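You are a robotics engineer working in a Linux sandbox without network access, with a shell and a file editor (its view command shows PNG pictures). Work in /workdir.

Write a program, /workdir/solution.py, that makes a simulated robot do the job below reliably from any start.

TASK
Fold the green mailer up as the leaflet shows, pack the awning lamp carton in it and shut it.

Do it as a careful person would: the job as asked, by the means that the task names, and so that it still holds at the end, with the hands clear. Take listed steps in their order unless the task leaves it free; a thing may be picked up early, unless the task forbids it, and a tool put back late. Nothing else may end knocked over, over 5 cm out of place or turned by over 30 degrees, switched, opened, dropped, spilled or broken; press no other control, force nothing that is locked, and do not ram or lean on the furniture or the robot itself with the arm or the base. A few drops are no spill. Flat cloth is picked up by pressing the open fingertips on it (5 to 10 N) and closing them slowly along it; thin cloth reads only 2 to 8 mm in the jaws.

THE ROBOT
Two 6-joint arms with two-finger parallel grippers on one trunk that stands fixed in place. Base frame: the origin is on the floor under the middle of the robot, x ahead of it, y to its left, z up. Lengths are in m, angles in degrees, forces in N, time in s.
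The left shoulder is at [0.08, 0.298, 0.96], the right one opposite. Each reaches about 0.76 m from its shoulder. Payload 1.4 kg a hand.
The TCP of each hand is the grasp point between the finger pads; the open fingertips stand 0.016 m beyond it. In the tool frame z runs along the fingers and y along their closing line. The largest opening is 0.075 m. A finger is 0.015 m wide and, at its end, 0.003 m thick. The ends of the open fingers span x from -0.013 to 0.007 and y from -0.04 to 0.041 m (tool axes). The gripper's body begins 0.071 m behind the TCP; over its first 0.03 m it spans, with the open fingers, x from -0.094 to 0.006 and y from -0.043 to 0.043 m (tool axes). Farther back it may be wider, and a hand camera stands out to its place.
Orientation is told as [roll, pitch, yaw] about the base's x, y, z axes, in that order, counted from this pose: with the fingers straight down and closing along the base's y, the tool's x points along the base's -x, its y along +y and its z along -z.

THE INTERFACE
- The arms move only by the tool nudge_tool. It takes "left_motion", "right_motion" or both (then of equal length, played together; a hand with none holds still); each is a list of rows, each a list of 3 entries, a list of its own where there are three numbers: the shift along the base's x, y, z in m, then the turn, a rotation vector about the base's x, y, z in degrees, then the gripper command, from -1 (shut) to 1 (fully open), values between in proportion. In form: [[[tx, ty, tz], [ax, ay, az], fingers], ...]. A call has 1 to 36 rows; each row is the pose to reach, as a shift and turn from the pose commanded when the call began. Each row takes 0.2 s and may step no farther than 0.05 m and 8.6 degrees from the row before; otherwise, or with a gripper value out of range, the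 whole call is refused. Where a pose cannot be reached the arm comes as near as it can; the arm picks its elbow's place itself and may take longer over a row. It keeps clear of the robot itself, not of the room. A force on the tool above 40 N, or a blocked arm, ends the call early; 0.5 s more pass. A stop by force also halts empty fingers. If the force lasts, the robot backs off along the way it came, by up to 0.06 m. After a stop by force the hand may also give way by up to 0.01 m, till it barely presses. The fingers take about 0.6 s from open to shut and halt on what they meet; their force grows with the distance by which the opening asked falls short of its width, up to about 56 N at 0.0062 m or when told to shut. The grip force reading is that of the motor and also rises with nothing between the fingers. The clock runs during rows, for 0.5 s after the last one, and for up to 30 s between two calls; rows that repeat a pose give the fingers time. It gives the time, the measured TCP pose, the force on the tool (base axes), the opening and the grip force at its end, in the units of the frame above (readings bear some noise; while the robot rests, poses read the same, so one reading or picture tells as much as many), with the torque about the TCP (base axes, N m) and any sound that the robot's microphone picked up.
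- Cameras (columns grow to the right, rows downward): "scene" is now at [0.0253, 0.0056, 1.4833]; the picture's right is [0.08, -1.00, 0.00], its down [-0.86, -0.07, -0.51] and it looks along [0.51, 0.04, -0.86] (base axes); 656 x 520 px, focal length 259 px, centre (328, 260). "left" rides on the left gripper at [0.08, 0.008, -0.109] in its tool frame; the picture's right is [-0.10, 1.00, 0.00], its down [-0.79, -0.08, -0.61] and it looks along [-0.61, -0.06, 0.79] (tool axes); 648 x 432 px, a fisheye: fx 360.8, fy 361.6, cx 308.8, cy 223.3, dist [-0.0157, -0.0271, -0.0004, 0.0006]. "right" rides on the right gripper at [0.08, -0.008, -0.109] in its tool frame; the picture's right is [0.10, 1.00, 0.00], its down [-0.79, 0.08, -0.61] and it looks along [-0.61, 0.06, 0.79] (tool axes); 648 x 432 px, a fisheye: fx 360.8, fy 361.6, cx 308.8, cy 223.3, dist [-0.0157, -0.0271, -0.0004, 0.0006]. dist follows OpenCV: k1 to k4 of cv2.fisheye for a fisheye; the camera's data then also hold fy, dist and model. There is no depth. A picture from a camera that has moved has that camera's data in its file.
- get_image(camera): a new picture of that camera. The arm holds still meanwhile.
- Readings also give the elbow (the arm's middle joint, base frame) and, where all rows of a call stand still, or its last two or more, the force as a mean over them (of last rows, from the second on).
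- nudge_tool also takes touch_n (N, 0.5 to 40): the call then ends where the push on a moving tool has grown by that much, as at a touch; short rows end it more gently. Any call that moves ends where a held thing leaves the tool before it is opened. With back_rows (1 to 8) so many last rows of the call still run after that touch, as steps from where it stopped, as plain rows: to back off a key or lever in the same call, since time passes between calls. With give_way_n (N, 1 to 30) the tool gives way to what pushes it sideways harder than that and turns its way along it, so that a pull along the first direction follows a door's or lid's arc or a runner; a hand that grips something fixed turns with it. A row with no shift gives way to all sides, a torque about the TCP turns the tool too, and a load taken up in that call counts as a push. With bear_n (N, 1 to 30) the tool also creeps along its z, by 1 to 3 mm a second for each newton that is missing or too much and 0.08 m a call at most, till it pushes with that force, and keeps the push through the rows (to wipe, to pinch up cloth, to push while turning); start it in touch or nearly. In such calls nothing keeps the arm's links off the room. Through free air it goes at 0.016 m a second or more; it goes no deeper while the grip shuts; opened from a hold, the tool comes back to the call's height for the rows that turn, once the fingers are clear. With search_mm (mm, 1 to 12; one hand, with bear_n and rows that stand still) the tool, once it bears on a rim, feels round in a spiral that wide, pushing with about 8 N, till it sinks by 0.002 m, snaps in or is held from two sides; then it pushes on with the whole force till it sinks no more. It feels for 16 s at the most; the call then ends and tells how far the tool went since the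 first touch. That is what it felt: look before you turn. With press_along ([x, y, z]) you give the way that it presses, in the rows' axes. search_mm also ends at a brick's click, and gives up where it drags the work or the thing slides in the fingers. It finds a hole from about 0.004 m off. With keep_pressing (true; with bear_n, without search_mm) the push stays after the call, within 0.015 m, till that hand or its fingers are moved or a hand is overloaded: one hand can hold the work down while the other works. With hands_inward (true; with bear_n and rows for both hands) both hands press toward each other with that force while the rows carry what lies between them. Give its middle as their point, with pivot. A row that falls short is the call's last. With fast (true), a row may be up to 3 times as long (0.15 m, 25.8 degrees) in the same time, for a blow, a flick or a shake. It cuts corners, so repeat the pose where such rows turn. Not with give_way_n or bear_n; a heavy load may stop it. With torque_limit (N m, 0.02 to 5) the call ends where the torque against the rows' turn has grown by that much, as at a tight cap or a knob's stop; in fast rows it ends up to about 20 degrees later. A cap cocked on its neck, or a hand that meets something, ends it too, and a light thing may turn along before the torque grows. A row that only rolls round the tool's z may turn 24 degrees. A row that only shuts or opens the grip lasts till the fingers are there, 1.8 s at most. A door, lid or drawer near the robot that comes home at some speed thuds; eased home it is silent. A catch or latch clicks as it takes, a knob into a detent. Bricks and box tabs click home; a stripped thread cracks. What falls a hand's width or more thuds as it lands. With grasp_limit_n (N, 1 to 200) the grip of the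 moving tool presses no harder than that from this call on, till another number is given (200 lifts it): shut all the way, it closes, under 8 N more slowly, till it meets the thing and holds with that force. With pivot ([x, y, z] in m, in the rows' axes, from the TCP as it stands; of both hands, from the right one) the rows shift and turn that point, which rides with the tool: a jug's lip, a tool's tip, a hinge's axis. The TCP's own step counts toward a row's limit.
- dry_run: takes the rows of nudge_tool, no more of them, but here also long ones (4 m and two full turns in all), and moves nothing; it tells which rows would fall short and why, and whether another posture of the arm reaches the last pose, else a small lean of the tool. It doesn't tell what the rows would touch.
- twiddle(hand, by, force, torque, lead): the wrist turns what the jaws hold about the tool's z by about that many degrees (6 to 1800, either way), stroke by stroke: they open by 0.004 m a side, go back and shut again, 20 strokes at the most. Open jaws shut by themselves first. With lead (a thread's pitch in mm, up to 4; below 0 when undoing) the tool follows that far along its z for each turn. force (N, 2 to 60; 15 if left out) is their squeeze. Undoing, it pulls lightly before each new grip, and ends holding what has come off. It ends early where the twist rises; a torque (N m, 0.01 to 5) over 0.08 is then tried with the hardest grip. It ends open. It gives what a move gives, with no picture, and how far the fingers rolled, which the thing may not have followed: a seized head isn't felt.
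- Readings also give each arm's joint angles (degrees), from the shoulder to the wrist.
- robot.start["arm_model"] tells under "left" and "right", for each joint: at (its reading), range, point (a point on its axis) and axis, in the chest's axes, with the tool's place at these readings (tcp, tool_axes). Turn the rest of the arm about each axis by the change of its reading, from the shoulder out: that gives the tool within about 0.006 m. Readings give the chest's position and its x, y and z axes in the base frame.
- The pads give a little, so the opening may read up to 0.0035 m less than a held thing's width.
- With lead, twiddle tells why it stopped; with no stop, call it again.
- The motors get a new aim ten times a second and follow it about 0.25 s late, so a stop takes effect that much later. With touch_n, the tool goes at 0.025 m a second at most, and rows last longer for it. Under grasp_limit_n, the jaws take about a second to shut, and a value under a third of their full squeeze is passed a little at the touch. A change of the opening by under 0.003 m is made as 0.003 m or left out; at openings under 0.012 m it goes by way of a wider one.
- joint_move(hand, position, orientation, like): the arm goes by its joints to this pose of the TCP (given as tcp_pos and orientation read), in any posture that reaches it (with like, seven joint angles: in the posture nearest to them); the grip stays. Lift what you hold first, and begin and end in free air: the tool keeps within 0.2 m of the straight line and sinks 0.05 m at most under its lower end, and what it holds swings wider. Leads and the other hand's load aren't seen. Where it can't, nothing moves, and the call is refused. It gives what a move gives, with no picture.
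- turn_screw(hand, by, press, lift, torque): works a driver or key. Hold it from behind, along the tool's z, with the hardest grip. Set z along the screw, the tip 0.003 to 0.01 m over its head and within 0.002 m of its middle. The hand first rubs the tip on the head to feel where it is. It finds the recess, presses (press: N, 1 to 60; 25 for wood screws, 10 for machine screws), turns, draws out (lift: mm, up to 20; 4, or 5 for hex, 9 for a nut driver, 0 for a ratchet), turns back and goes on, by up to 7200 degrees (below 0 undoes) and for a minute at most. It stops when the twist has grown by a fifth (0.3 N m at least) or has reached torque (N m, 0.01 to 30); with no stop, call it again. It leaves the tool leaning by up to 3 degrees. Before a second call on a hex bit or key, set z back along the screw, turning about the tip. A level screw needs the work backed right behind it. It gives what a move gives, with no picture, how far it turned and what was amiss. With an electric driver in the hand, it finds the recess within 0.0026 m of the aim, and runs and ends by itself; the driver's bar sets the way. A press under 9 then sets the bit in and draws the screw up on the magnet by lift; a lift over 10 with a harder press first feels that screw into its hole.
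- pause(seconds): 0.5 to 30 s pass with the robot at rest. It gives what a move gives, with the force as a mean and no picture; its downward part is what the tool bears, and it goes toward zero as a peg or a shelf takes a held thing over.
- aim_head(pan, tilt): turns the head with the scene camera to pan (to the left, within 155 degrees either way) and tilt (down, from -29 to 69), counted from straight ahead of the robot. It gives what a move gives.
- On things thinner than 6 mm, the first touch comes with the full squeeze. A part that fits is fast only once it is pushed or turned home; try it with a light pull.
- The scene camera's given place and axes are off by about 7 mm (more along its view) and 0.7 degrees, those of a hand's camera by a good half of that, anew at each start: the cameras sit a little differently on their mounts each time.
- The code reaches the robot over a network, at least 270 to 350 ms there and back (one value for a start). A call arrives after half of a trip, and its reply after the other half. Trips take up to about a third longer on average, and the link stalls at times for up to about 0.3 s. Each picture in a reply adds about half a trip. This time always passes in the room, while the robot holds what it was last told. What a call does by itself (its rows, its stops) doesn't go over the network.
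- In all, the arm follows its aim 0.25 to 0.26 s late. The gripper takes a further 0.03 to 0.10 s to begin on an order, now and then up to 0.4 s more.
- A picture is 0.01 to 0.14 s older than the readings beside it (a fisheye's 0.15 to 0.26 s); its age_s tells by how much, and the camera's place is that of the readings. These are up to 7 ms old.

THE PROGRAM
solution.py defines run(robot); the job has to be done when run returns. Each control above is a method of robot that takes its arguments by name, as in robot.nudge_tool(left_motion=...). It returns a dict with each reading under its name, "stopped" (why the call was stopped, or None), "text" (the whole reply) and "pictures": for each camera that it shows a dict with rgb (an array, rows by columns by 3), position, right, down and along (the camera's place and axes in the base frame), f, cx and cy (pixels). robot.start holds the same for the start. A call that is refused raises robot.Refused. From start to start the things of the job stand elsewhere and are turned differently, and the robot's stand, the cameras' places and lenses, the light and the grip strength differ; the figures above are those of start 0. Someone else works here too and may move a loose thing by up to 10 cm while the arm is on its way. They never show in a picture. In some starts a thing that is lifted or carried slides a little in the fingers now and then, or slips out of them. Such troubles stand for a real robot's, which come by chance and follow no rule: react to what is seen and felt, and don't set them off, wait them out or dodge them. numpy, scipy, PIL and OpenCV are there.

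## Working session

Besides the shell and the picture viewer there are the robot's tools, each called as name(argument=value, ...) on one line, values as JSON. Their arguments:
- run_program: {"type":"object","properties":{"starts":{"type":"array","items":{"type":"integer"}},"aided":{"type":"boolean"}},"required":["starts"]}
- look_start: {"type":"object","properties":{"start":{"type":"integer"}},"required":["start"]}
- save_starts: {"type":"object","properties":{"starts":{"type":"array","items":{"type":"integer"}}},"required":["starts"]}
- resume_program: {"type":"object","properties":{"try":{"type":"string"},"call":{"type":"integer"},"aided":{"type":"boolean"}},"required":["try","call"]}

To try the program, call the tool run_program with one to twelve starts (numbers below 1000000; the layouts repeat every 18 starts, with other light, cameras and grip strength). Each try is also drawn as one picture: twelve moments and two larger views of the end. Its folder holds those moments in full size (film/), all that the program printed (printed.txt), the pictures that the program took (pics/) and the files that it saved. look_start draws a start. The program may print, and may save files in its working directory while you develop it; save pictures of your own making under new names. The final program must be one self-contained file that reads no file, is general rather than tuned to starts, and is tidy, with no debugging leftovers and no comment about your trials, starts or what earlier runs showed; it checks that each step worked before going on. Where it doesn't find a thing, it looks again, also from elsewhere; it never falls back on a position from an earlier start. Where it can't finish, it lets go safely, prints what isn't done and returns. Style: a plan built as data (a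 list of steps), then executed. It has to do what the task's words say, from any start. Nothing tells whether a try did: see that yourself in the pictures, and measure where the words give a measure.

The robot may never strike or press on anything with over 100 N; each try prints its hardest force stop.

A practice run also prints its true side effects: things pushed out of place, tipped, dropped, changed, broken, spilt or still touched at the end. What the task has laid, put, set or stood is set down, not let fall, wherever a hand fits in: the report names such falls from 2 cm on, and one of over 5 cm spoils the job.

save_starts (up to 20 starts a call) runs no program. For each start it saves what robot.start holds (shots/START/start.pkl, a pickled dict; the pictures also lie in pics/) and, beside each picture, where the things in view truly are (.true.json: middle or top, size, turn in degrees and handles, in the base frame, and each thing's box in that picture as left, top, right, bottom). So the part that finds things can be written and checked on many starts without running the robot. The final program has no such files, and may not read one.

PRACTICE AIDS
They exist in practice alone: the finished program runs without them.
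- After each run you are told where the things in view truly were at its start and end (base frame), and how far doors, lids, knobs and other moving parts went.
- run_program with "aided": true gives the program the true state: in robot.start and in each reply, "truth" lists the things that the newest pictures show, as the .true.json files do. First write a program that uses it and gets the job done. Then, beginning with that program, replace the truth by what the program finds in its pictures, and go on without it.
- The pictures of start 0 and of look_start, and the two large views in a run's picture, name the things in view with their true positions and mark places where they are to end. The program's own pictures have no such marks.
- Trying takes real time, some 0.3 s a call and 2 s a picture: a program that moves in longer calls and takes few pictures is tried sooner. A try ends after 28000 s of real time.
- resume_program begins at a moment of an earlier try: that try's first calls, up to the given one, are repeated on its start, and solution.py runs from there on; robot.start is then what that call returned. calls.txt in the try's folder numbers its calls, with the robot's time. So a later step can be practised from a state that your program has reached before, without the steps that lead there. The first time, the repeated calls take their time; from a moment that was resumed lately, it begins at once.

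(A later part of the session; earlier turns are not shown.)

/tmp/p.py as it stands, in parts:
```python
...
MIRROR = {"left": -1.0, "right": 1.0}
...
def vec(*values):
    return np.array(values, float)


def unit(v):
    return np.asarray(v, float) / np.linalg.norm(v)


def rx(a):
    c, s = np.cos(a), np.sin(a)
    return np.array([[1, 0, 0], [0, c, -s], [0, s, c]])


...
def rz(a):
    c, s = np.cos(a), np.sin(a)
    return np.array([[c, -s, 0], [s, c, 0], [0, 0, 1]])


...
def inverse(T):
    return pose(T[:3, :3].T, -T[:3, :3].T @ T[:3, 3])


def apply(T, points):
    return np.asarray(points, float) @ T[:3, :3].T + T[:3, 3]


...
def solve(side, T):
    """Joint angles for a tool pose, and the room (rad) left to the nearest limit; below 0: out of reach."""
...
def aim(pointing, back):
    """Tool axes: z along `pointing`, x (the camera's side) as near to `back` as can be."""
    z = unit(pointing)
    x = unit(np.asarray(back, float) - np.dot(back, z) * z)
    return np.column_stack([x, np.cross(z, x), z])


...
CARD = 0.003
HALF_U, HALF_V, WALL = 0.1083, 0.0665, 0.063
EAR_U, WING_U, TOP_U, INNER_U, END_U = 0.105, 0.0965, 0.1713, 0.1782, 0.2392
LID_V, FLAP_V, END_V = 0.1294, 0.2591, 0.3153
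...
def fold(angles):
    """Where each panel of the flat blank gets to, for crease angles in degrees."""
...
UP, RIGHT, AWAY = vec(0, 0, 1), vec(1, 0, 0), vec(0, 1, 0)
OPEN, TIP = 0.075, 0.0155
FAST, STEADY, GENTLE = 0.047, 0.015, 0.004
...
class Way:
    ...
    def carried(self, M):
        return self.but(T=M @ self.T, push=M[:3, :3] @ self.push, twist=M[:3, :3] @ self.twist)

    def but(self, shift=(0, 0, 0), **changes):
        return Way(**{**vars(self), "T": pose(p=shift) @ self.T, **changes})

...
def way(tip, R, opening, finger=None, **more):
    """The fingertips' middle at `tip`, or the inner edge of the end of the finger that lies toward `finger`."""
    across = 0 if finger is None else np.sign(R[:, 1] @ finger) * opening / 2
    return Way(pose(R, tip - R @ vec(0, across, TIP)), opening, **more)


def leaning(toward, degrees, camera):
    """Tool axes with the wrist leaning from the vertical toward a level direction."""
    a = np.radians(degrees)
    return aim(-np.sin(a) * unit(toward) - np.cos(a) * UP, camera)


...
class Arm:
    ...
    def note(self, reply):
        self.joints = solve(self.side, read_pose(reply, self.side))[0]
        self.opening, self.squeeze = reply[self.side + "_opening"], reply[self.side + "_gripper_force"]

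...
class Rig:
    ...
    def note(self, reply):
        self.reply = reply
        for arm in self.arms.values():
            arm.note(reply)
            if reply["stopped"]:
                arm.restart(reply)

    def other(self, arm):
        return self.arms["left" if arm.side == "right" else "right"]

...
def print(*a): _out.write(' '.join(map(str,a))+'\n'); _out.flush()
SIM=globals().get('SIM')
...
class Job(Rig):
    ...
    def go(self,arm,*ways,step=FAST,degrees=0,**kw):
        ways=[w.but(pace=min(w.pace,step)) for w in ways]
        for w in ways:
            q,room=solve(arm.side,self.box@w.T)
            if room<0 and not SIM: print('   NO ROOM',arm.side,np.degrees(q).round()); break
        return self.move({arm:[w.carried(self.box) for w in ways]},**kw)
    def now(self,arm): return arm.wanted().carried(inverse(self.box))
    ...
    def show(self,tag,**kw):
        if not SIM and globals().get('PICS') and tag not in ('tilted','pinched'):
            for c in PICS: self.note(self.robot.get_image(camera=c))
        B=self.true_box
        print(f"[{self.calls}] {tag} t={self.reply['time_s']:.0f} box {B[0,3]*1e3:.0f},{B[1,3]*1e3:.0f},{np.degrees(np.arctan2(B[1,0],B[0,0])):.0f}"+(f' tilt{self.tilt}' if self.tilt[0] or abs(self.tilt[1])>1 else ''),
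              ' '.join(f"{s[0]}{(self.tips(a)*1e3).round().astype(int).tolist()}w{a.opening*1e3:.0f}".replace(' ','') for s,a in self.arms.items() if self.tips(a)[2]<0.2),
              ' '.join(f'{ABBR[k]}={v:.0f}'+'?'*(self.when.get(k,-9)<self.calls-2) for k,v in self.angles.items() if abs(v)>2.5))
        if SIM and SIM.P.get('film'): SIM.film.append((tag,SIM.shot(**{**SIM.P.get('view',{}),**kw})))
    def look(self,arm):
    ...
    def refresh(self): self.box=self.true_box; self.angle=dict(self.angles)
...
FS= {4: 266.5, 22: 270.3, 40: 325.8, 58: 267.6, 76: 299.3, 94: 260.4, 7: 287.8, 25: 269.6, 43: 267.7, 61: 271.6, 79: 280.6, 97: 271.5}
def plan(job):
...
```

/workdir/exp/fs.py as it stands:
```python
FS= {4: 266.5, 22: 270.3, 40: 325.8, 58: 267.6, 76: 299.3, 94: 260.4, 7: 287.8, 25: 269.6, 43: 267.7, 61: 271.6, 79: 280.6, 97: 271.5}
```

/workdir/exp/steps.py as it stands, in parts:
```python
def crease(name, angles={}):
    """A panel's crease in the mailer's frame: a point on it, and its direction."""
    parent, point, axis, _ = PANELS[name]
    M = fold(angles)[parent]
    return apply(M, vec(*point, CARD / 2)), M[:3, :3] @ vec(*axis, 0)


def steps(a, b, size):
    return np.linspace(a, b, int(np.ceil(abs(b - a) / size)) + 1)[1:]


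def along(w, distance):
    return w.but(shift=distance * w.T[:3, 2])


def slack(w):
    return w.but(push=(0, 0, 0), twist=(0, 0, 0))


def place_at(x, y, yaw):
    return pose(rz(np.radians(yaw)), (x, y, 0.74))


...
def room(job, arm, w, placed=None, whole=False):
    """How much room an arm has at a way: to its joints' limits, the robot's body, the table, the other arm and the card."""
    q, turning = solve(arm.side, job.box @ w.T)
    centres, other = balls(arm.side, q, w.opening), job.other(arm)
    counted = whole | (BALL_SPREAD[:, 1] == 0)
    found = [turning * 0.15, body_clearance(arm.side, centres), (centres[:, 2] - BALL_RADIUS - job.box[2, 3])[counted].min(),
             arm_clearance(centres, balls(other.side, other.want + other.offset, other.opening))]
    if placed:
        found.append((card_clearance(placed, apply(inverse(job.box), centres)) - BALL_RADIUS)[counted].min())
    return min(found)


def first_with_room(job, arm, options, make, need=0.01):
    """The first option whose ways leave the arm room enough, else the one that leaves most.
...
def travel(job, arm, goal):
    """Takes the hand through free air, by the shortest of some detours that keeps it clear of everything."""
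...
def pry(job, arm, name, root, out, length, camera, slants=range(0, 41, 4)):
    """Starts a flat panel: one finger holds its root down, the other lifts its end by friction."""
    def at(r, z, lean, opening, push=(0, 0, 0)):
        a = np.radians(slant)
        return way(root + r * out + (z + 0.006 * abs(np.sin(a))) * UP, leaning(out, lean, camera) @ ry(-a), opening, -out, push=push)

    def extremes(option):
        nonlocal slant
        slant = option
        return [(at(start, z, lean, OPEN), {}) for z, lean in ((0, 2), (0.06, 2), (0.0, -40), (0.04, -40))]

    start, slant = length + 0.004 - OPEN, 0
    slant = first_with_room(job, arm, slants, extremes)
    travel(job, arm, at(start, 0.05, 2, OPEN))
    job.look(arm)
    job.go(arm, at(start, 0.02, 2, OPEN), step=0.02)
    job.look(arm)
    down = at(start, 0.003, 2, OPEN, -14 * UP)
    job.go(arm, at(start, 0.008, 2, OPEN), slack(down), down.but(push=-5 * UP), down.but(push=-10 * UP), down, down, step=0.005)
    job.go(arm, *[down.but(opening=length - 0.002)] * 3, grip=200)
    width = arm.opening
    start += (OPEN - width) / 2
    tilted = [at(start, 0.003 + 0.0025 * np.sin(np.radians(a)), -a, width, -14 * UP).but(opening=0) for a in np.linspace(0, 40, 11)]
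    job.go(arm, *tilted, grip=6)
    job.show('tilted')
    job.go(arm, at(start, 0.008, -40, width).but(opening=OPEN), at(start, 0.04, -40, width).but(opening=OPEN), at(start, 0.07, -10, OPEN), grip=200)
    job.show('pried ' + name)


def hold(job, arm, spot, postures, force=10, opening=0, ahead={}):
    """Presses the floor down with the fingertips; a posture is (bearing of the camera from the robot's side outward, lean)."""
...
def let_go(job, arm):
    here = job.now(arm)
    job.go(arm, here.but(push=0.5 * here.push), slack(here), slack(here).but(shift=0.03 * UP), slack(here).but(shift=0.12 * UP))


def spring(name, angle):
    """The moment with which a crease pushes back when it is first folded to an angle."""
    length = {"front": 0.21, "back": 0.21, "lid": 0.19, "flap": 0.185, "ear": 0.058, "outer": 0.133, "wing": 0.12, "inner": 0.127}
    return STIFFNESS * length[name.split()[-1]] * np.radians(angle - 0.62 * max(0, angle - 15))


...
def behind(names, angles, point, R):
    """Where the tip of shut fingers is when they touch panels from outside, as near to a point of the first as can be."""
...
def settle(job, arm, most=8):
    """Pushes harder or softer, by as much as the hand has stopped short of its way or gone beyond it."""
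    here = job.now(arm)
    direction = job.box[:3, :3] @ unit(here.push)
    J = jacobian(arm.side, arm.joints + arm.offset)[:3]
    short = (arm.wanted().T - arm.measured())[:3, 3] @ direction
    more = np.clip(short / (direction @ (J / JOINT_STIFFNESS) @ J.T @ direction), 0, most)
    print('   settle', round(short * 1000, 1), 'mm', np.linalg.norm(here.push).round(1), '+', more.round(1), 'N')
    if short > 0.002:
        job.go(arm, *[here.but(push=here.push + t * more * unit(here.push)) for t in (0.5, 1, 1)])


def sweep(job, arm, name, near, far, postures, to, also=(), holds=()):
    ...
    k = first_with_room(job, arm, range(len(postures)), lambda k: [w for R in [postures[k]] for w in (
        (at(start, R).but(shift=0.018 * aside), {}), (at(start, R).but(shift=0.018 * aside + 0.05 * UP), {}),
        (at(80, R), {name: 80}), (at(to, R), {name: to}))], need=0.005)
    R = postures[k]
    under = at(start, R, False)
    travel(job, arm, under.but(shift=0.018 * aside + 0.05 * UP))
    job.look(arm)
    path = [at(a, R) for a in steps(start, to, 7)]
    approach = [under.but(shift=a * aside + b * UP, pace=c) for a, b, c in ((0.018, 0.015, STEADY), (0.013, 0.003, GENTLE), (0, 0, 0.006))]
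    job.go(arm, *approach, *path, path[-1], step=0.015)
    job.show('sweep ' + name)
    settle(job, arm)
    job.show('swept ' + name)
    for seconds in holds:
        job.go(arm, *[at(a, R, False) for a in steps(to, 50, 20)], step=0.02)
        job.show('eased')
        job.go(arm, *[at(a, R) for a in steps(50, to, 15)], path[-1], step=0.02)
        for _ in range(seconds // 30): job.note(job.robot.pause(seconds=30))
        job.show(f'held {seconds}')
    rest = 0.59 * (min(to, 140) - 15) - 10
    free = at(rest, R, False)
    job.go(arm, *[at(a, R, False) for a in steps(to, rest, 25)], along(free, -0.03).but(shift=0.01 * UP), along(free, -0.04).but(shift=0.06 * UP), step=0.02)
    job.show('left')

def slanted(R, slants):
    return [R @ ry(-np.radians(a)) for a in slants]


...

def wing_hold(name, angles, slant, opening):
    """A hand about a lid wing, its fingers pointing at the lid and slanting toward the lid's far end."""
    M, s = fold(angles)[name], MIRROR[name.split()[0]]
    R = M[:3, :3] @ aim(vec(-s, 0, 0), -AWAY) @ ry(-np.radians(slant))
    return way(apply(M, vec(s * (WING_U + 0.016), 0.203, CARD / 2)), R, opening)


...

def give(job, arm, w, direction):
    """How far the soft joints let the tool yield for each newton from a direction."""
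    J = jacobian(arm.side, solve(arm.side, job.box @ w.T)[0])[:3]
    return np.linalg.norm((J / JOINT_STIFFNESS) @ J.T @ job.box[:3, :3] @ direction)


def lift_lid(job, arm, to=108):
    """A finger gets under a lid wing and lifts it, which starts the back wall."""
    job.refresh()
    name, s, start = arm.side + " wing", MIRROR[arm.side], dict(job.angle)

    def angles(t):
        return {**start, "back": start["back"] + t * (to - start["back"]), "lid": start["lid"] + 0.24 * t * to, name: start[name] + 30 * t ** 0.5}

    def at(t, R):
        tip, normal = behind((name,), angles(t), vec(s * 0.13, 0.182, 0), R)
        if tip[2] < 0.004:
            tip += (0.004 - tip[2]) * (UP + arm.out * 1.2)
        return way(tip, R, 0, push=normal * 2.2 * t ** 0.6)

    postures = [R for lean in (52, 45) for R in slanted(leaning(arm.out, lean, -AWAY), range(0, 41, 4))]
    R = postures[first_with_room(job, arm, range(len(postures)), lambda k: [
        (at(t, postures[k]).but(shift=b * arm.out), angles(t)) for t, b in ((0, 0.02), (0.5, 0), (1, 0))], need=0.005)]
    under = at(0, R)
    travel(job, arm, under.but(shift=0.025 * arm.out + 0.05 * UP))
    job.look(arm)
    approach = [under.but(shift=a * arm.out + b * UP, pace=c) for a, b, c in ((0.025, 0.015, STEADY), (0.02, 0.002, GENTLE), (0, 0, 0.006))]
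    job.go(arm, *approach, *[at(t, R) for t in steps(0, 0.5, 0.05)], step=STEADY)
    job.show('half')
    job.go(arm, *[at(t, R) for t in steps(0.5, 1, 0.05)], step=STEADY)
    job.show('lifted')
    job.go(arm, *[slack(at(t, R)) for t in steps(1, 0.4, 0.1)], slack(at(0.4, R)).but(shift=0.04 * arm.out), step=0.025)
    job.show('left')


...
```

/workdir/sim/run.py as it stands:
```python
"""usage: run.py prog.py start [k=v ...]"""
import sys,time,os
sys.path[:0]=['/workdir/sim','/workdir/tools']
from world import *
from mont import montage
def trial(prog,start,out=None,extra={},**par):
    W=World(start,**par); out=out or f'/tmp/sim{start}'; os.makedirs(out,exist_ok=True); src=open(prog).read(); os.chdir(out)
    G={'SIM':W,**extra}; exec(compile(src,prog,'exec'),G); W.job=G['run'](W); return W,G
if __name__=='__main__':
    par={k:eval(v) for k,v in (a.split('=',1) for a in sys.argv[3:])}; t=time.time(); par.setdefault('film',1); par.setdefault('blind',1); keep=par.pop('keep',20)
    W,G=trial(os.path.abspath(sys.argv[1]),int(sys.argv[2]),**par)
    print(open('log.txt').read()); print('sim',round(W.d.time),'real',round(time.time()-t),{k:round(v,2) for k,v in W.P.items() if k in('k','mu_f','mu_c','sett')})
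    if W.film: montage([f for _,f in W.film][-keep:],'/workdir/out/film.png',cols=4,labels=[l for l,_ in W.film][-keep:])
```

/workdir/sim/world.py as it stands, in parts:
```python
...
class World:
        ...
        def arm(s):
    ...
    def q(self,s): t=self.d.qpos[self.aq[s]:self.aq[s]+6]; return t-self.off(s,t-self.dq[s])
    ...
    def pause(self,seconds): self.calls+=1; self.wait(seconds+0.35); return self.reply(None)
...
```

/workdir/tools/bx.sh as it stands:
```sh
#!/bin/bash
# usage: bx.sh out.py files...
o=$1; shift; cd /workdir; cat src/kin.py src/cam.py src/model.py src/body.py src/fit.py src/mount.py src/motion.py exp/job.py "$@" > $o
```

```bash
cd /workdir
python3 - <<'E'
s=open('exp/steps.py').read()
s=s[:s.index('\n\ndef wing_hold(')]+s[s.index('\n\ndef give('):s.index('\n\ndef lift_lid(')]
s=s.replace("start, slant = length + 0.004 - OPEN, 0","start, slant = length + 0.007 - OPEN, 0")
s+='''

def wing_hold(name, angles, posture, opening, below=0.0):
    """A hand about a lid wing, its fingers pointing at the lid; a posture is (side of the camera, slant)."""
    M, s = fold(angles)[name], MIRROR[name.split()[0]]
    R = M[:3, :3] @ rz(s * np.radians(-posture[1])) @ aim(vec(-s, 0, 0), posture[0] * AWAY)
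    return way(apply(M, vec(s * (WING_U + 0.018), 0.197, CARD / 2 + below)), R, opening)


def turn_back(job, arm, to, wait=0):
    """Pinches a lid wing and turns lid and back wall over, down on the floor and up again."""
    job.refresh()
    name, helper = arm.side + " wing", job.other(arm)

    def angles(wall):
        return {**job.angle, "back": wall, "lid": np.interp(wall, (0, 60, 130, 165), (0, 8, 12, 12)),
                name: np.interp(wall, (0, 50, 100, 150), (23, 20, -5, -20))}

    def at(wall, posture, loaded=1.0):
        w = wing_hold(name, angles(wall), posture, 0)
        ridge, normal = crease("lid", angles(wall))[0], fold(angles(wall))["back"][:3, 2]
        push = loaded * normal * spring("back", wall) / WALL - np.interp(wall, (70, 110, 150), (0, 4, 2)) * UP
        return w.but(push=push, twist=np.cross(ridge - apply(w.T, vec(0, 0, TIP)), push) * RIGHT)

    def open_at(posture):
        w = wing_hold(name, angles(0), posture, 0.04, 0.02)
        return w.but(shift=UP * (0.002 - min(apply(w.T, vec(0, y, TIP))[2] for y in (-0.02, 0.02))))

    postures = [(c, g) for g in (0, 5, 10, 15, 20, 25, -5) for c in (1, -1)]
    posture = first_with_room(job, arm, postures, lambda p: [(open_at(p).but(shift=0.05 * arm.out + 0.03 * UP), {}), *[
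        (at(a, p).but(shift=0.02 * UP), angles(a)) for a in (10, 45, 90, 120, 140, to)]], need=0.005)
    print('   posture', posture, [np.degrees(solve(arm.side, job.box @ at(a, posture).T)[0]).round().astype(int).tolist() for a in (0, 45, 90, 130, to)])
    under = open_at(posture)
    travel(job, arm, under.but(shift=0.05 * arm.out + 0.06 * UP))
    job.look(arm)
    outside = under.but(shift=0.05 * arm.out)
    job.go(arm, outside.but(shift=0.012 * UP), outside.but(pace=GENTLE), outside.but(push=-1.5 * UP), step=STEADY)
    job.show('landed')
    job.go(arm, outside.but(push=-1.5 * UP - arm.out), under.but(push=-1.5 * UP - 1.5 * arm.out), step=0.008)
    job.show('under')
    held = at(6, posture)
    job.go(arm, held.but(opening=0.012), held, held, held, step=0.006, grip=200)
    job.show('pinched')
    job.go(arm, *[at(a, posture) for a in steps(6, 50, 6)], step=STEADY)
    job.show('50')
    job.go(arm, *[at(a, posture) for a in steps(50, 100, 6)], step=STEADY)
    job.show('100')
    here = job.now(helper)
    job.go(helper, here.but(push=0.5 * here.push), slack(here), slack(here).but(shift=0.012 * UP),
           slack(here).but(shift=0.03 * UP + 0.06 * helper.out), slack(here).but(shift=0.06 * UP + 0.22 * helper.out))
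    job.show('holder gone')
    job.go(arm, *[at(a, posture) for a in steps(100, 135, 5)], step=STEADY)
    job.show('135')
    job.go(arm, *[at(a, posture) for a in steps(135, to, 5)], step=STEADY)
    job.show('down')
    if wait:
        job.note(job.robot.pause(seconds=wait))
        job.show('waited')
    job.go(arm, *[at(a, posture, 0) for a in steps(to, 88, 8)], step=STEADY)
    job.show('eased')
    here = slack(job.now(arm))
    job.go(arm, here, here.but(opening=0.04), here.but(opening=0.04), along(here, -0.06).but(opening=0.04), grip=200)
    job.show('left')
'''
open('exp/steps.py','w').write(s)
E
cat > exp/x3.py <<'E'
def main(job):
    L=job.arms['left']; R=job.arms['right']; o=L.out; m=-1
    def do(*ks):
        for f,*args in ks: print('==',f.__name__,args[0].side); f(job,*args)
    do((park,R),(pry,L,'left wing',o*WING_U+0.205*AWAY,o,0.0542,-AWAY),
       (hold,R,0.0*o-0.02*AWAY,[(b,l) for l in (30,40,50) for b in (70,50,90,30)],10,0.06,{'back':95,'lid':10}),
       (turn_back,L,160))
E
tools/bx.sh /tmp/p.py exp/steps.py exp/x3.py && python3 sim/run.py /tmp/p.py 13 keep=12 "view=dict(eye=(.3,.45,.35),at=(-0.05,.08,.06))"
```

```text
== park right
== pry left
[8] tilted t=14 box 307,182,-85 l[-118,203,21]w49 LW=40
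[9] pried left wing t=16 box 305,179,-86 l[-141,204,77]w75 LW=14
== hold right
   option 5 of 12 0.018
   force 7.3
[12] holds t=25 box 305,179,-86 l[-141,204,77]w75 r[0,-21,7]w60 LW=15
== turn_back left
   option 12 of 14 -0.041
   posture (1, -5) [[24, 77, -29, -3, 56, -132], [29, 54, 10, -28, 69, -90], [32, 67, 1, 12, 62, 1], [35, 58, 15, -6, 52, 33], [39, 54, 29, -28, 52, 55]]
   travel spare 0.0 [np.float64(0.052), np.float64(-0.041)]
[15] landed t=36 box 305,179,-86 l[-165,223,25]w40 r[-1,-20,7]w60 LW=15
[16] under t=39 box 305,179,-86 l[-102,193,29]w40 r[-1,-20,7]w60 back=3 LW=23
[17] pinched t=41 box 311,185,-87 l[-108,193,35]w2 r[1,-23,7]w60 back=7 lid=11 LW=22
[18] 50 t=43 box 306,173,-84 l[-114,146,110]w2 r[-9,-13,8]w60 back=44 lid=13 LW=18
[19] 100 t=47 box 296,164,-82 l[-130,72,108]w0 r[-17,-6,7]w60 back=51 lid=68 LW=-3
[20] holder gone t=49 box 223,166,-95 l[-139,85,97]w1 r[202,94,61]w60 back=42 lid=75
[21] 135 t=52 box 142,178,-113 tilt(1, 0) l[-143,61,85]w1 r[146,228,61]w60 back=51 lid=90
   TEXT 22 out of reach, approached as far as the arm can: row 2 (left: the arm would meet the robot's body) 
[22] down t=54 box 113,203,-127 l[-145,57,78]w1 r[88,295,61]w60 back=52 lid=93 LW=6
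   TEXT 23 out of reach, approached as far as the arm can: row 1 (left: the arm would meet the robot's body) 
[23] eased t=58 box 245,174,-102 tilt(6, 7) l[-145,83,109]w2 r[202,98,61]w60 front=6 back=38 lid=62 LW=16
[24] left t=60 box 215,156,-86 l[-190,156,79]w40 r[205,68,61]w60 back=20 lid=44

sim 61 real 10 {'k': 1.32, 'mu_f': 0.96, 'mu_c': 0.57, 'sett': 0.57}
```

View /workdir/out/film.png

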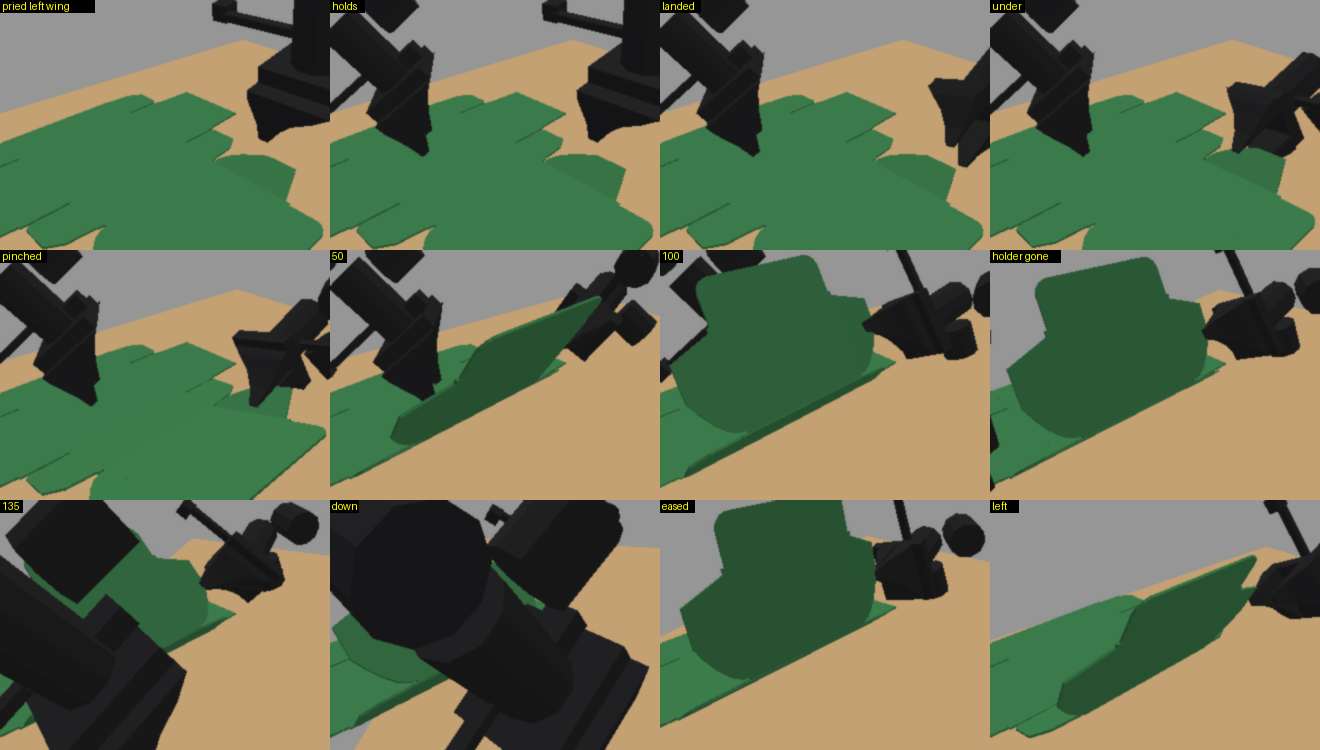

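```bash
cd /workdir && python3 - <<'E'
s=open('exp/steps.py').read()
s=s[:s.index('\n\ndef wing_hold(')]
s+='''

def lift_lid(job, arm, to=105):
    """The lower finger slides under a lid wing like a spatula and takes lid and back wall up by the wing's root."""
    job.refresh()
    name, s, start = arm.side + " wing", MIRROR[arm.side], dict(job.angle)
    pivot, axis = crease("back")

    def angles(wall):
        return {**start, "back": wall, "lid": start["lid"] + 0.22 * wall, name: 22}

    def at(wall, slant, loaded=1.0):
        M, turned = fold(angles(wall))["lid"], wall + angles(wall)["lid"]
        R = rx(np.radians(max(0, 0.75 * (turned - 20)))) @ rz(-s * np.radians(slant)) @ leaning(arm.out, 67, -AWAY)
        tip = apply(M, vec(s * (WING_U + 0.006), 0.185, -np.interp(turned, (0, 60), (-0.002, 0.004))))
        return way(tip, R, 0.06, -M[:3, 2], push=loaded * M[:3, 2] * (spring("back", wall) + 0.04) / 0.11)

    slant = first_with_room(job, arm, range(0, 31, 5), lambda g: [(at(0, g).but(shift=0.065 * arm.out + 0.03 * UP), {}), *[
        (at(a, g).but(shift=0.01 * UP), {"back": 0}) for a in (0, 30, 60, to)]], need=0.005)
    print('   posture', slant, [np.degrees(solve(arm.side, job.box @ at(a, slant).T)[0]).round().astype(int).tolist() for a in (0, 45, to)])
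    under = at(0, slant, 0)
    outside = under.but(shift=0.065 * arm.out)
    travel(job, arm, outside.but(shift=0.06 * UP))
    job.look(arm)
    job.go(arm, outside.but(shift=0.012 * UP), outside.but(pace=GENTLE), outside.but(push=-1.5 * UP), step=STEADY)
    job.show('landed')
    job.go(arm, outside.but(push=-1.5 * UP - arm.out), under.but(push=-1.0 * UP - 1.0 * arm.out), step=0.008)
    job.show('under')
    job.go(arm, *[at(a, slant) for a in steps(0, 50, 5)], step=STEADY)
    job.show('50')
    job.go(arm, *[at(a, slant) for a in steps(50, to, 5)], step=STEADY)
    job.show('lifted')
    job.go(arm, *[at(a, slant, 0) for a in steps(to, 45, 8)], at(45, slant, 0).but(shift=0.08 * arm.out), step=0.025)
    job.show('left')


def fold_back(job, arm, to, wait=0):
    """Shut fingers get behind the back wall's top and take it over."""
    job.refresh()
    s, start = MIRROR[arm.side], dict(job.angle)

    def at(wall, R, loaded=True):
        tip, normal = behind(("back", "lid"), {**start, "back": wall}, vec(s * 0.07, LID_V - 0.006, 0), R)
        return way(np.maximum(tip, (-1, -1, 0.004)), R, 0, push=loaded * normal * spring("back", wall) / 0.05)

    def entry(R):
        w = at(start["back"], R, False)
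        return w.but(shift=0.075 * AWAY - (w.T[2, 3] - 0.022) * UP)

    postures = [R for lean in (52, 45) for R in slanted(leaning(arm.out, lean, -AWAY), range(0, 41, 4))]
    R = postures[first_with_room(job, arm, range(len(postures)), lambda k: [
        (w, {"back": 0}) for w in (entry(postures[k]).but(shift=0.03 * UP), at(90, postures[k]), at(to, postures[k]).but(shift=0.02 * UP))], need=0.005)]
    travel(job, arm, entry(R).but(shift=0.07 * arm.out + 0.02 * UP))
    job.look(arm)
    job.go(arm, entry(R), step=STEADY)
    job.show('under')
    job.go(arm, at(75, R), *[at(a, R) for a in steps(75, 95, 6)], step=STEADY)
    job.show('95')
    job.go(arm, *[at(a, R) for a in steps(95, 135, 6)], step=STEADY)
    job.show('135')
    job.go(arm, *[at(a, R) for a in steps(135, to, 5)], step=STEADY)
    job.show('down')
    for _ in range(2):
        settle(job, arm, 4)
        job.show('settled')
    if wait:
        job.note(job.robot.pause(seconds=wait))
        job.show('waited')
    job.go(arm, *[at(a, R, False) for a in steps(to, 70, 10)], step=STEADY)
    job.go(arm, along(job.now(arm), -0.1))
    job.show('left')
'''
open('exp/steps.py','w').write(s)
E
sed -i "s/(turn_back,L,160))/(lift_lid,L),(fold_back,L,160))/" exp/x3.py
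tools/bx.sh /tmp/p.py exp/steps.py exp/x3.py && python3 sim/run.py /tmp/p.py 13 keep=12 "view=dict(eye=(.3,.45,.35),at=(-0.05,.08,.06))" | tail -22;  python3 sim/run.py /tmp/p.py 7 film=0 mu_f=0.6 | tail -22
```

```text
[19] left t=46 box 276,156,-69 tilt(2, 3) l[-114,169,102]w60 r[-20,16,11]w60 back=50 lid=-11 LW=20
== fold_back left
   option 11 of 22 -0.012
   travel spare 0.0 [np.float64(-0.071), np.float64(0.026)]
   TEXT 20 out of reach, approached as far as the arm can: row 1 (left: out of reach [35. 76. -2. 18. 88. 63.]) stopped in row 1 (left hand): force 43 N, lag 0.047
   TEXT 22 out of reach, approached as far as the arm can: row 1 (left: out of reach [35. 78. -7. 24. 80. 65.]) stopped in row 1 (left hand): force 64 N, lag 0.041
[22] under t=50 box 264,145,-65 tilt(2, 2) l[-122,196,92]w0 r[-23,33,11]w60 back=41 lid=-16 LW=20
   TEXT 23 out of reach, approached as far as the arm can: row 1 (left: out of reach [ 36.  90. -19.  53.  78. 107.]) stopped in row 1 (left hand): force 64 N, lag 0.045
[23] 95 t=52 box 265,144,-66 l[-125,217,66]w0 r[-26,32,11]w60 back=35 lid=-20 LW=18
   TEXT 24 out of reach, approached as far as the arm can: row 1 (left: out of reach [ 36.  98. -23.  76.  79. 152.]) stopped in row 1 (left hand): force 41 N, lag 0.061
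[24] 135 t=53 box 267,145,-67 l[-128,229,58]w0 r[-26,29,11]w60 back=32 lid=-22 LW=18
   TEXT 25 out of reach, approached as far as the arm can: row 1 (left: out of reach [ 36.  98. -16.  87.  82. 178.]) stopped in row 1 (left hand): force 43 N, lag 0.040
[25] down t=54 box 268,145,-67 l[-130,234,57]w0 r[-26,28,11]w60 back=31 lid=-23 LW=18
   settle nan mm 0.0 + nan N
[25] settled t=54 box 268,145,-67 l[-130,234,57]w0 r[-26,28,11]w60 back=31 lid=-23 LW=18
   settle nan mm 0.0 + nan N
[25] settled t=54 box 268,145,-67 l[-130,234,57]w0 r[-26,28,11]w60 back=31 lid=-23 LW=18
   TEXT 26 out of reach, approached as far as the arm can: row 1 (left: out of reach [  36.   95.  -12. -248.   82. -162.]) stopped in row 1 (left hand): force 44 N, lag 0.034
   TEXT 27 out of reach, approached as far as the arm can: row 1 (left: out of reach [ 37. 104. -39.  91.  82. 165.]) stopped in row 1 (left hand): force 50 N, lag 0.093
[27] left t=58 box 268,145,-67 l[-140,278,55]w0 r[-26,28,11]w60 back=27 lid=-26 LW=16

sim 58 real 8 {'k': 1.32, 'mu_f': 0.96, 'mu_c': 0.57, 'sett': 0.57}
[15] landed t=36 box 345,197,-89 l[-154,185,30]w60 r[-3,-22,7]w60 LW=15
   TEXT 16 out of reach, approached as far as the arm can: row 1 (left: out of reach [ 26.  97. -73.  -2.  66.  25.]) 
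[16] under t=39 box 345,197,-89 l[-92,187,30]w60 r[-3,-22,7]w60 LW=21
[17] 50 t=42 box 345,197,-89 l[-93,125,119]w60 r[-3,-22,7]w60 back=48 lid=11 LW=28
   TEXT 18 out of reach, approached as far as the arm can: row 7 (left: out of reach [ 32.  58.  16.  -1.  86. 119.]) 
[18] lifted t=52 box 395,194,-72 tilt(64, 60) l[-117,11,71]w60 r[-22,-53,8]w60 front=64 back=-23 lid=-70 flap=54 LBE=21 LO=47 LT=7 LI=6 LW=3 RFE=7
   TEXT 19 out of reach, approached as far as the arm can: row 12 (left: out of reach [  33.   60.   21.   -2.   86. -126.]) stopped in row 20 (left hand): force 43 N, lag 0.075
[19] left t=59 box 394,181,-77 tilt(72, 63) l[-112,-9,186]w60 r[-27,-48,8]w60 front=72 back=-17 lid=-71 flap=54 LBE=82 LO=38 LT=3 LW=7 RFE=7 RO=3
== fold_back left
   travel spare 0.0 [np.float64(-0.061), np.float64(-0.05)]
   TEXT 20 out of reach, approached as far as the arm can: row 1 (left: out of reach [34. 50. 19. 12. 87. 98.]) 
[22] under t=66 box 423,188,-67 tilt(7, 8) l[-79,181,18]w0 r[-41,-68,13]w60 front=21 back=-4 lid=-12 flap=54 LBE=41 LO=22 LW=5 RFE=7
[23] 95 t=69 box 419,186,-67 tilt(15, 17) l[-71,85,57]w0 r[-41,-64,13]w60 front=31 back=-9 lid=-25 flap=54 LBE=40 LO=22 LW=6 RFE=7
[24] 135 t=71 box 419,186,-67 tilt(14, 16) l[-74,31,43]w0 r[-42,-64,13]w60 front=30 back=-7 lid=-24 flap=54 LBE=28 LO=22 LW=6 RFE=7
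[25] down t=73 box 421,186,-67 tilt(4, 5) l[-77,15,11]w0 r[-42,-65,14]w60 front=22 back=5 lid=-17 flap=54 LBE=23 LO=17 LW=6 RFE=7
   settle -17.6 mm 5.7 + 0.0 N
[25] settled t=73 box 421,186,-67 tilt(4, 5) l[-77,15,11]w0 r[-42,-65,14]w60 front=22 back=5 lid=-17 flap=54 LBE=23 LO=17 LW=6 RFE=7
   settle -17.6 mm 5.7 + 0.0 N
[25] settled t=73 box 421,186,-67 tilt(4, 5) l[-77,15,11]w0 r[-42,-65,14]w60 front=22 back=5 lid=-17 flap=54 LBE=23 LO=17 LW=6 RFE=7
[27] left t=78 box 419,185,-67 tilt(14, 16) l[-156,123,106]w0 r[-42,-63,14]w60 front=33 back=-7 lid=-24 flap=54 LBE=38 LO=21 LW=6 RFE=7

sim 78 real 8 {'k': 1.18, 'mu_f': 0.6, 'mu_c': 0.57, 'sett': 0.57}/tmp/p.py:23: RuntimeWarning: invalid value encountered in divide
  return np.asarray(v, float) / np.linalg.norm(v)
```

```bash
cd /workdir && python3 - <<'E'
s=open('exp/steps.py').read()
s=s.replace('''        R = rx(np.radians(max(0, 0.75 * (turned - 20)))) @ rz(-s * np.radians(slant)) @ leaning(arm.out, 67, -AWAY)
''','''        R = rz(-s * np.radians(np.interp(turned, (20, 90), (slant, -5)))) @ leaning(arm.out, np.interp(turned, (30, 100), (67, 58)), -AWAY)
        R = R @ rz(-s * np.radians(max(0, 0.68 * (turned - 25))))
''')
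s=s.replace('''    found = [turning * 0.15,''','''    found = [min(turning, 1.35 - abs(q[4])) * 0.15,''')
s=s.replace('''    direction = job.box[:3, :3] @ unit(here.push)
''','''    if not here.push.any():
        return
    direction = job.box[:3, :3] @ unit(here.push)
''')
open('exp/steps.py','w').write(s)
E
tools/bx.sh /tmp/p.py exp/steps.py exp/x3.py && python3 sim/run.py /tmp/p.py 13 keep=12 "view=dict(eye=(.3,.45,.35),at=(-0.05,.08,.06))" | tail -22 | cut -c1-150;  python3 sim/run.py /tmp/p.py 7 film=0 mu_f=0.6 | tail -22| cut -c1-150
```

```text
   option 2 of 7 0.006
   posture 10 [[20, 69, -21, -34, 66, 15], [19, 51, -12, -15, 61, 47], [24, 21, 31, -18, 50, 112]]
   travel spare 0.0 [np.float64(0.052), np.float64(-0.002)]
[15] landed t=34 box 305,179,-86 l[-156,187,30]w60 r[-1,-20,7]w60 LW=15
[16] under t=37 box 305,179,-86 l[-95,189,30]w60 r[-1,-20,7]w60 LW=22
[17] 50 t=40 box 305,179,-86 l[-90,127,118]w60 r[-1,-20,7]w60 back=47 lid=13 LW=20
[18] lifted t=42 box 305,180,-86 l[-100,14,119]w60 r[-1,-20,7]w60 back=87 lid=29 LW=35
[19] left t=46 box 304,180,-86 l[-180,166,89]w60 r[-2,-20,7]w60 back=37 lid=8 LW=17
== fold_back left
   travel spare 0.0 [np.float64(0.001), np.float64(-0.01)]
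   TEXT 20 out of reach, approached as far as the arm can: row 11 (left: out of reach [ 19.  87. -69.  -2.  51.  23.]) 
[22] under t=51 box 305,180,-86 l[-70,207,12]w0 r[-3,-20,7]w60 back=37 lid=6 LW=15
[23] 95 t=55 box 304,181,-86 l[-67,72,55]w0 r[-3,-20,7]w60 back=92 lid=11 LW=16
[24] 135 t=57 box 301,182,-85 l[-67,51,50]w0 r[-3,-20,7]w60 back=116 lid=-23 LW=16
[25] down t=59 box 301,182,-84 l[-67,41,41]w0 r[-3,-20,7]w60 back=131 lid=-48 LW=19
   settle 22.8 mm 5.7 + 4.0 N
[26] settled t=60 box 301,182,-84 l[-66,40,37]w0 r[-4,-20,7]w60 back=135 lid=-54 LBE=-3 LW=20 RBE=-4
   settle 18.4 mm 9.7 + 4.0 N
[27] settled t=62 box 300,182,-84 l[-66,40,34]w0 r[-4,-20,7]w60 back=138 lid=-58 LBE=-6 LW=19 RBE=-6
[29] left t=66 box 299,182,-84 l[-140,111,108]w0 r[-4,-19,7]w60 back=74 lid=-23 LW=21

sim 66 real 8 {'k': 1.32, 'mu_f': 0.96, 'mu_c': 0.57, 'sett': 0.57}
   posture 25 [[20, 64, -10, -68, 66, -15], [19, 56, -22, -19, 63, 37], [23, 31, 16, -11, 49, 114]]
[15] landed t=34 box 345,197,-89 l[-157,190,30]w60 r[-2,-22,7]w60 LW=15
[16] under t=37 box 345,197,-89 l[-95,191,30]w60 r[-3,-22,7]w60 LW=23
[17] 50 t=40 box 345,197,-89 l[-90,127,118]w60 r[-3,-22,7]w60 back=47 lid=12 LW=22
[18] lifted t=43 box 345,198,-88 l[-104,8,119]w60 r[-3,-21,7]w60 back=87 lid=31 LW=42
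[19] left t=47 box 345,198,-88 l[-184,172,93]w60 r[-3,-21,7]w60 back=35 lid=7 LW=18
== fold_back left
   option 2 of 22 0.024
   travel spare 0.0 [np.float64(-0.007), np.float64(-0.061)]
   TEXT 20 out of reach, approached as far as the arm can: row 9 (left: out of reach [ 21.  90. -76.  -2.  53.  22.]) 
[22] under t=53 box 345,198,-89 l[-70,208,12]w0 r[-4,-20,7]w60 back=36 lid=6 LW=18
[23] 95 t=56 box 345,198,-88 l[-69,67,58]w0 r[-4,-20,7]w60 back=98 lid=10 LW=17
[24] 135 t=58 box 340,201,-86 l[-70,53,52]w0 r[-5,-21,7]w60 back=114 lid=-18 LW=21
[25] down t=60 box 338,202,-85 l[-71,55,41]w0 r[-5,-20,7]w60 back=117 lid=-24 LW=33
   settle 23.6 mm 5.7 + 4.0 N
[26] settled t=62 box 338,202,-85 l[-71,55,38]w0 r[-5,-20,7]w60 back=119 lid=-28 LW=33
   settle 20.3 mm 9.7 + 4.0 N
   TEXT 27 stopped in row 2 (left hand): force 16 N, lag 0.079
[27] settled t=63 box 338,202,-84 l[-71,61,39]w0 r[-5,-20,7]w60 back=111 lid=-13 LW=25
[29] left t=68 box 290,165,-67 l[-113,196,105]w0 r[-26,41,7]w60 back=57 lid=-10 LW=17

sim 68 real 7 {'k': 1.18, 'mu_f': 0.6, 'mu_c': 0.57, 'sett': 0.57}
```

```bash
cd /workdir && python3 - <<'E'
s=open('exp/steps.py').read()
s=s.replace('def fold_back(job, arm, to, wait=0):','def fold_back(job, arm, to, wait=0, leave=False):')
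s=s.replace('''    job.show('135')
    job.go(arm, *[at(a, R) for a in steps(135, to, 5)], step=STEADY)
    job.show('down')
    for _''','''    job.show('135')
    if leave:
        settle(job, arm, 3)
        job.show('settled')
        helper = job.other(arm)
        here = job.now(helper)
        job.go(helper, here.but(push=0.5 * here.push), slack(here), slack(here).but(shift=0.012 * UP),
               slack(here).but(shift=0.03 * UP + 0.06 * helper.out), slack(here).but(shift=0.06 * UP + 0.22 * helper.out))
        job.show('holder gone')
    job.go(arm, *[at(a, R) for a in steps(135, to, 5)], step=STEADY)
    job.show('down')
    for _''')
s=s.replace('''    approach = [under.but(shift=a * aside + b * UP, pace=c) for a, b, c in ((0.018, 0.015, STEADY), (0.013, 0.003, GENTLE), (0, 0, 0.006))]
''','''    approach = [under.but(shift=a * aside + b * UP, pace=c) for a, b, c in ((0.018, 0.015, STEADY), (0.013, 0.003, GENTLE), (0, 0, 0.006))]
    if flat:
        low = under.but(shift=-0.002 * UP)
        approach = [approach[0], low.but(shift=0.015 * aside, pace=GENTLE), low.but(shift=0.015 * aside, push=-1.5 * UP), low.but(push=-UP - aside, pace=0.005)]
    job.go(arm, *approach, *path[:3], step=0.015)
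    job.show('started')
    approach, path = [], path[3:]
''')
s+='''

def slide(job, arm, goal, spot=vec(0, 0, 0)):
    """Two fingertips press on the floor and slide the mailer over the table."""
    hold(job, arm, spot, [(b, l) for l in (5, 15, 25) for b in (0, 30, 60)], 6, OPEN)
    here = job.now(arm)
    there = here.carried(inverse(job.box) @ goal)
    pull = 3 * unit((there.T - here.T)[:3, 3])
    job.go(arm, here.but(push=here.push + pull), there.but(push=here.push + pull), there, step=0.01)
    job.show('slid')
    let_go(job, arm)
    job.refresh()
'''
open('exp/steps.py','w').write(s)
E
cat > exp/x4.py <<'E'
PICS=('scene',)
def main(job):
    x=job.box[0,3]; P=plan(job); L=job.arms['left']; R=job.arms['right']; o=L.out; m=-1; across=P[10][3]
    f0=job.robot.start['pictures']['scene']['f']; st=(SIM and SIM.P.get('st')) or min((7,25,43,61,79),key=lambda k:abs(FS[k]-f0))
    def do(*ks):
        for k in ks:
            f,*args=P[k] if isinstance(k,int) else k; print('==',k if isinstance(k,int) else '',f.__name__,args[0].side); f(job,*args)
    wingpry=(pry,L,'left wing',o*WING_U+0.205*AWAY,o,0.0542,-AWAY)
    front=(*P[11][:-1],168,(),(30,90))
    if st in (7,61):
        do(0,*[(slide,L,place_at(0.30,0.17,-90))]*(st==61),wingpry,(hold,R,0.0*o-0.02*AWAY,[(b,l) for l in (30,40,50) for b in (70,50,90,30)],10,0.06,{'back':95,'lid':10}),(lift_lid,L),(let_go,R),
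           (hold,R,0.035*o-0.04*AWAY,[(b,l) for l in (35,45,52) for b in (90,70,50,30,10)],10,0,{'back':125}),(fold_back,L,155 if st==7 else 165,30,st==61),(let_go,R))
    elif st==25: do(0,8,(hold,R,-0.04*o+0.02*AWAY,across),front,(let_go,R))
    elif st==79: do(0,(slide,L,place_at(0.347,0.13,-80)),8,(hold,R,-0.04*o+0.02*AWAY,across),(*front[:-3],145,(),(30,)),(let_go,R))
    else: do(0,(pry,L,'left inner',o*INNER_U,o,0.061,-AWAY),(hold,R,0.04*o+0.0*AWAY,across),13,24,(park,L),(let_go,R))
E
tools/bx.sh /tmp/p.py exp/steps.py exp/fs.py exp/m1p.py exp/x4.py && for st in 7 61 25 79 43; do echo "## $st"; python3 sim/run.py /tmp/p.py 7 film=0 st=$st | cut -c1-130 | grep -v '^==' | tail -14; done
```

```text
## 7
   TEXT 24 out of reach, approached as far as the arm can: row 9 (left: out of reach [ 23.  85. -67.  -6.  53.  22.]) 
[26] under t=61 box 346,203,-87 l[-71,209,12]w0 r[-37,-40,8]w0 back=37 lid=4 LW=16
[27] 95 t=64 box 345,203,-87 tilt(2, 2) l[-69,67,58]w0 r[-37,-39,9]w0 back=97 lid=11 LW=16
[28] 135 t=67 box 342,206,-85 l[-69,46,46]w0 r[-38,-39,8]w0 back=124 LW=15
[29] down t=68 box 340,208,-84 l[-69,39,39]w0 r[-38,-39,8]w0 back=135 lid=-16 LBE=-4 LW=14 RBE=-4
   settle 12.3 mm 5.5 + 3.5 N
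[30] settled t=70 box 339,209,-83 l[-68,38,36]w0 r[-38,-38,8]w0 back=138 lid=-22 LBE=-7 LW=14 RBE=-7
   settle 8.0 mm 9.0 + 2.3 N
[31] settled t=71 box 337,210,-82 l[-67,39,33]w0 r[-38,-38,8]w0 back=140 lid=-24 LBE=-9 LW=14 RBE=-9
[32] waited t=102 box 325,214,-77 l[-63,61,23]w0 r[-40,-28,8]w0 back=126 lid=-4 LW=14
[34] left t=106 box 328,211,-79 l[-122,130,107]w0 r[-40,-27,8]w0 back=69 lid=-6 LW=16
   TEXT 35 out of reach, approached as far as the arm can: row 3 (right: the arm would meet the robot's body) 

sim 109 real 11 {'k': 1.18, 'mu_f': 0.97, 'mu_c': 0.57, 'sett': 0.57}
## 61
   settle 114.1 mm 4.9 + 3.0 N
   TEXT 34 out of reach, approached as far as the arm can: row 1 (right: the arm would meet the robot's body) 
[34] settled t=79 box 314,182,-87 l[-137,217,24]w0 r[-37,-39,7]w0 back=36 lid=4 LW=14
   TEXT 35 out of reach, approached as far as the arm can: row 1 (right: the arm would meet the robot's body) 
[35] holder gone t=82 box 314,182,-87 l[-137,217,24]w0 r[186,-41,62]w0 back=36 lid=4 LW=14
[36] down t=85 box 239,96,-71 tilt(9, 11) l[-132,122,7]w0 r[111,9,62]w0 back=34 lid=4 LW=15
   settle -15.4 mm 5.8 + 0.0 N
[36] settled t=85 box 239,96,-71 tilt(9, 11) l[-132,122,7]w0 r[111,9,62]w0 back=34 lid=4 LW=15
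   settle -15.4 mm 5.8 + 0.0 N
[36] settled t=85 box 239,96,-71 tilt(9, 11) l[-132,122,7]w0 r[111,9,62]w0 back=34 lid=4 LW=15
[37] waited t=116 box 239,96,-72 tilt(9, 10) l[-132,121,7]w0 r[111,9,62]w0 back=34 lid=3 LW=14
[39] left t=120 box 255,108,-81 l[-200,187,111]w0 r[117,10,62]w0 back=35 lid=4 LW=15

sim 122 real 10 {'k': 1.18, 'mu_f': 0.97, 'mu_c': 0.57, 'sett': 0.57}
## 25
   option 4 of 5 -0.02
   travel spare 0.0 [np.float64(0.027), np.float64(-0.001)]
   TEXT 15 out of reach, approached as far as the arm can: row 1 (left: the arm would meet the robot's body) 
[15] started t=36 box 347,200,-88 l[-41,-130,5]w0 r[39,20,6]w0 front=13
[16] sweep front t=41 box 351,200,-89 l[-38,-30,17]w0 r[39,19,6]w0 front=159 LFE=-72 RFE=-72
   settle 5.0 mm 6.9 + 6.0 N
[17] swept front t=43 box 351,200,-89 l[-38,-30,14]w0 r[39,19,6]w0 front=164 LFE=-81 RFE=-81
[18] eased t=45 box 351,200,-89 l[-35,-119,18]w0 r[39,19,6]w0 front=85 LFE=-39 RFE=-39
[20] held 30 t=79 box 354,200,-90 l[-36,-34,16]w0 r[38,17,6]w0 front=159 LFE=-74 RFE=-74
[21] eased t=81 box 354,200,-90 l[-33,-122,18]w0 r[38,17,6]w0 front=85 LFE=-39 RFE=-39
[25] held 90 t=175 box 368,200,-93 l[-35,-70,6]w0 r[37,7,6]w0 front=104 LFE=-38 RFE=-38
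[26] left t=178 box 368,201,-93 l[-27,-128,133]w0 r[37,7,6]w0 front=85 LFE=-38 RFE=-38

sim 180 real 30 {'k': 1.18, 'mu_f': 0.97, 'mu_c': 0.57, 'sett': 0.57}
## 79
   travel spare 0.0 [np.float64(0.005), np.float64(-0.058)]
   TEXT 18 out of reach, approached as far as the arm can: row 6 (left: the arm would meet the robot's body) 
   TEXT 20 out of reach, approached as far as the arm can: row 1 (left: the arm would meet the robot's body) 
[20] started t=46 box 341,144,-84 l[-24,-112,16]w0 r[40,21,6]w0 front=14
   TEXT 21 out of reach, approached as far as the arm can: row 13 (the arm would meet the other arm) 
[21] sweep front t=50 box 341,144,-84 l[-44,-21,29]w0 r[40,21,6]w0 front=14
   settle -6.6 mm 6.1 + 0.0 N
[21] swept front t=50 box 341,144,-84 l[-44,-21,29]w0 r[40,21,6]w0 front=14
[22] eased t=52 box 341,144,-84 l[-41,-118,19]w0 r[40,21,6]w0 front=14
   TEXT 23 out of reach, approached as far as the arm can: row 6 (the arm would meet the other arm) 
[24] held 30 t=86 box 341,144,-84 l[-43,-21,29]w0 r[39,22,6]w0 front=14
[25] left t=88 box 341,145,-84 l[-40,-112,132]w0 r[39,22,6]w0 front=14

sim 91 real 8 {'k': 1.18, 'mu_f': 0.97, 'mu_c': 0.57, 'sett': 0.57}
## 43
[16] swept left outer t=38 box 349,193,-88 l[-104,-24,69]w0 r[-41,1,7]w0 LO=84 LT=80 LI=27
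[17] left t=41 box 349,193,-88 l[-198,-36,101]w0 r[-42,1,7]w0 LO=19 LT=48 LI=18
   option 3 of 7 -0.005
[20] over t=48 box 349,193,-88 l[-93,-29,59]w53 r[-42,1,7]w0 LO=37 LT=86 LI=57
   TEXT 21 out of reach, approached as far as the arm can: row 3 (the arm would meet the other arm) stopped in row 6 (left hand): 
[21] half t=50 box 349,193,-88 l[-106,-28,59]w44 r[-41,1,7]w0 LO=28 LT=77 LI=51
   TEXT 22 out of reach, approached as far as the arm can: row 1 (the arm would meet the other arm) 
[22] squeezed t=53 box 349,193,-88 l[-106,-28,59]w0 r[-41,1,7]w0 LO=25 LT=79 LI=56
   TEXT 23 out of reach, approached as far as the arm can: row 1 (the arm would meet the other arm) 
[23] rolled t=55 box 349,193,-88 l[-102,-39,86]w35 r[-41,1,7]w0 LO=21 LT=48 LI=26
   travel spare 0.0 [np.float64(0.004), np.float64(0.038)]
   TEXT 25 out of reach, approached as far as the arm can: row 5 (right: out of reach [ 57.  67. -62. -35. -21. -33.]) 

sim 60 real 8 {'k': 1.18, 'mu_f': 0.97, 'mu_c': 0.57, 'sett': 0.57}
```

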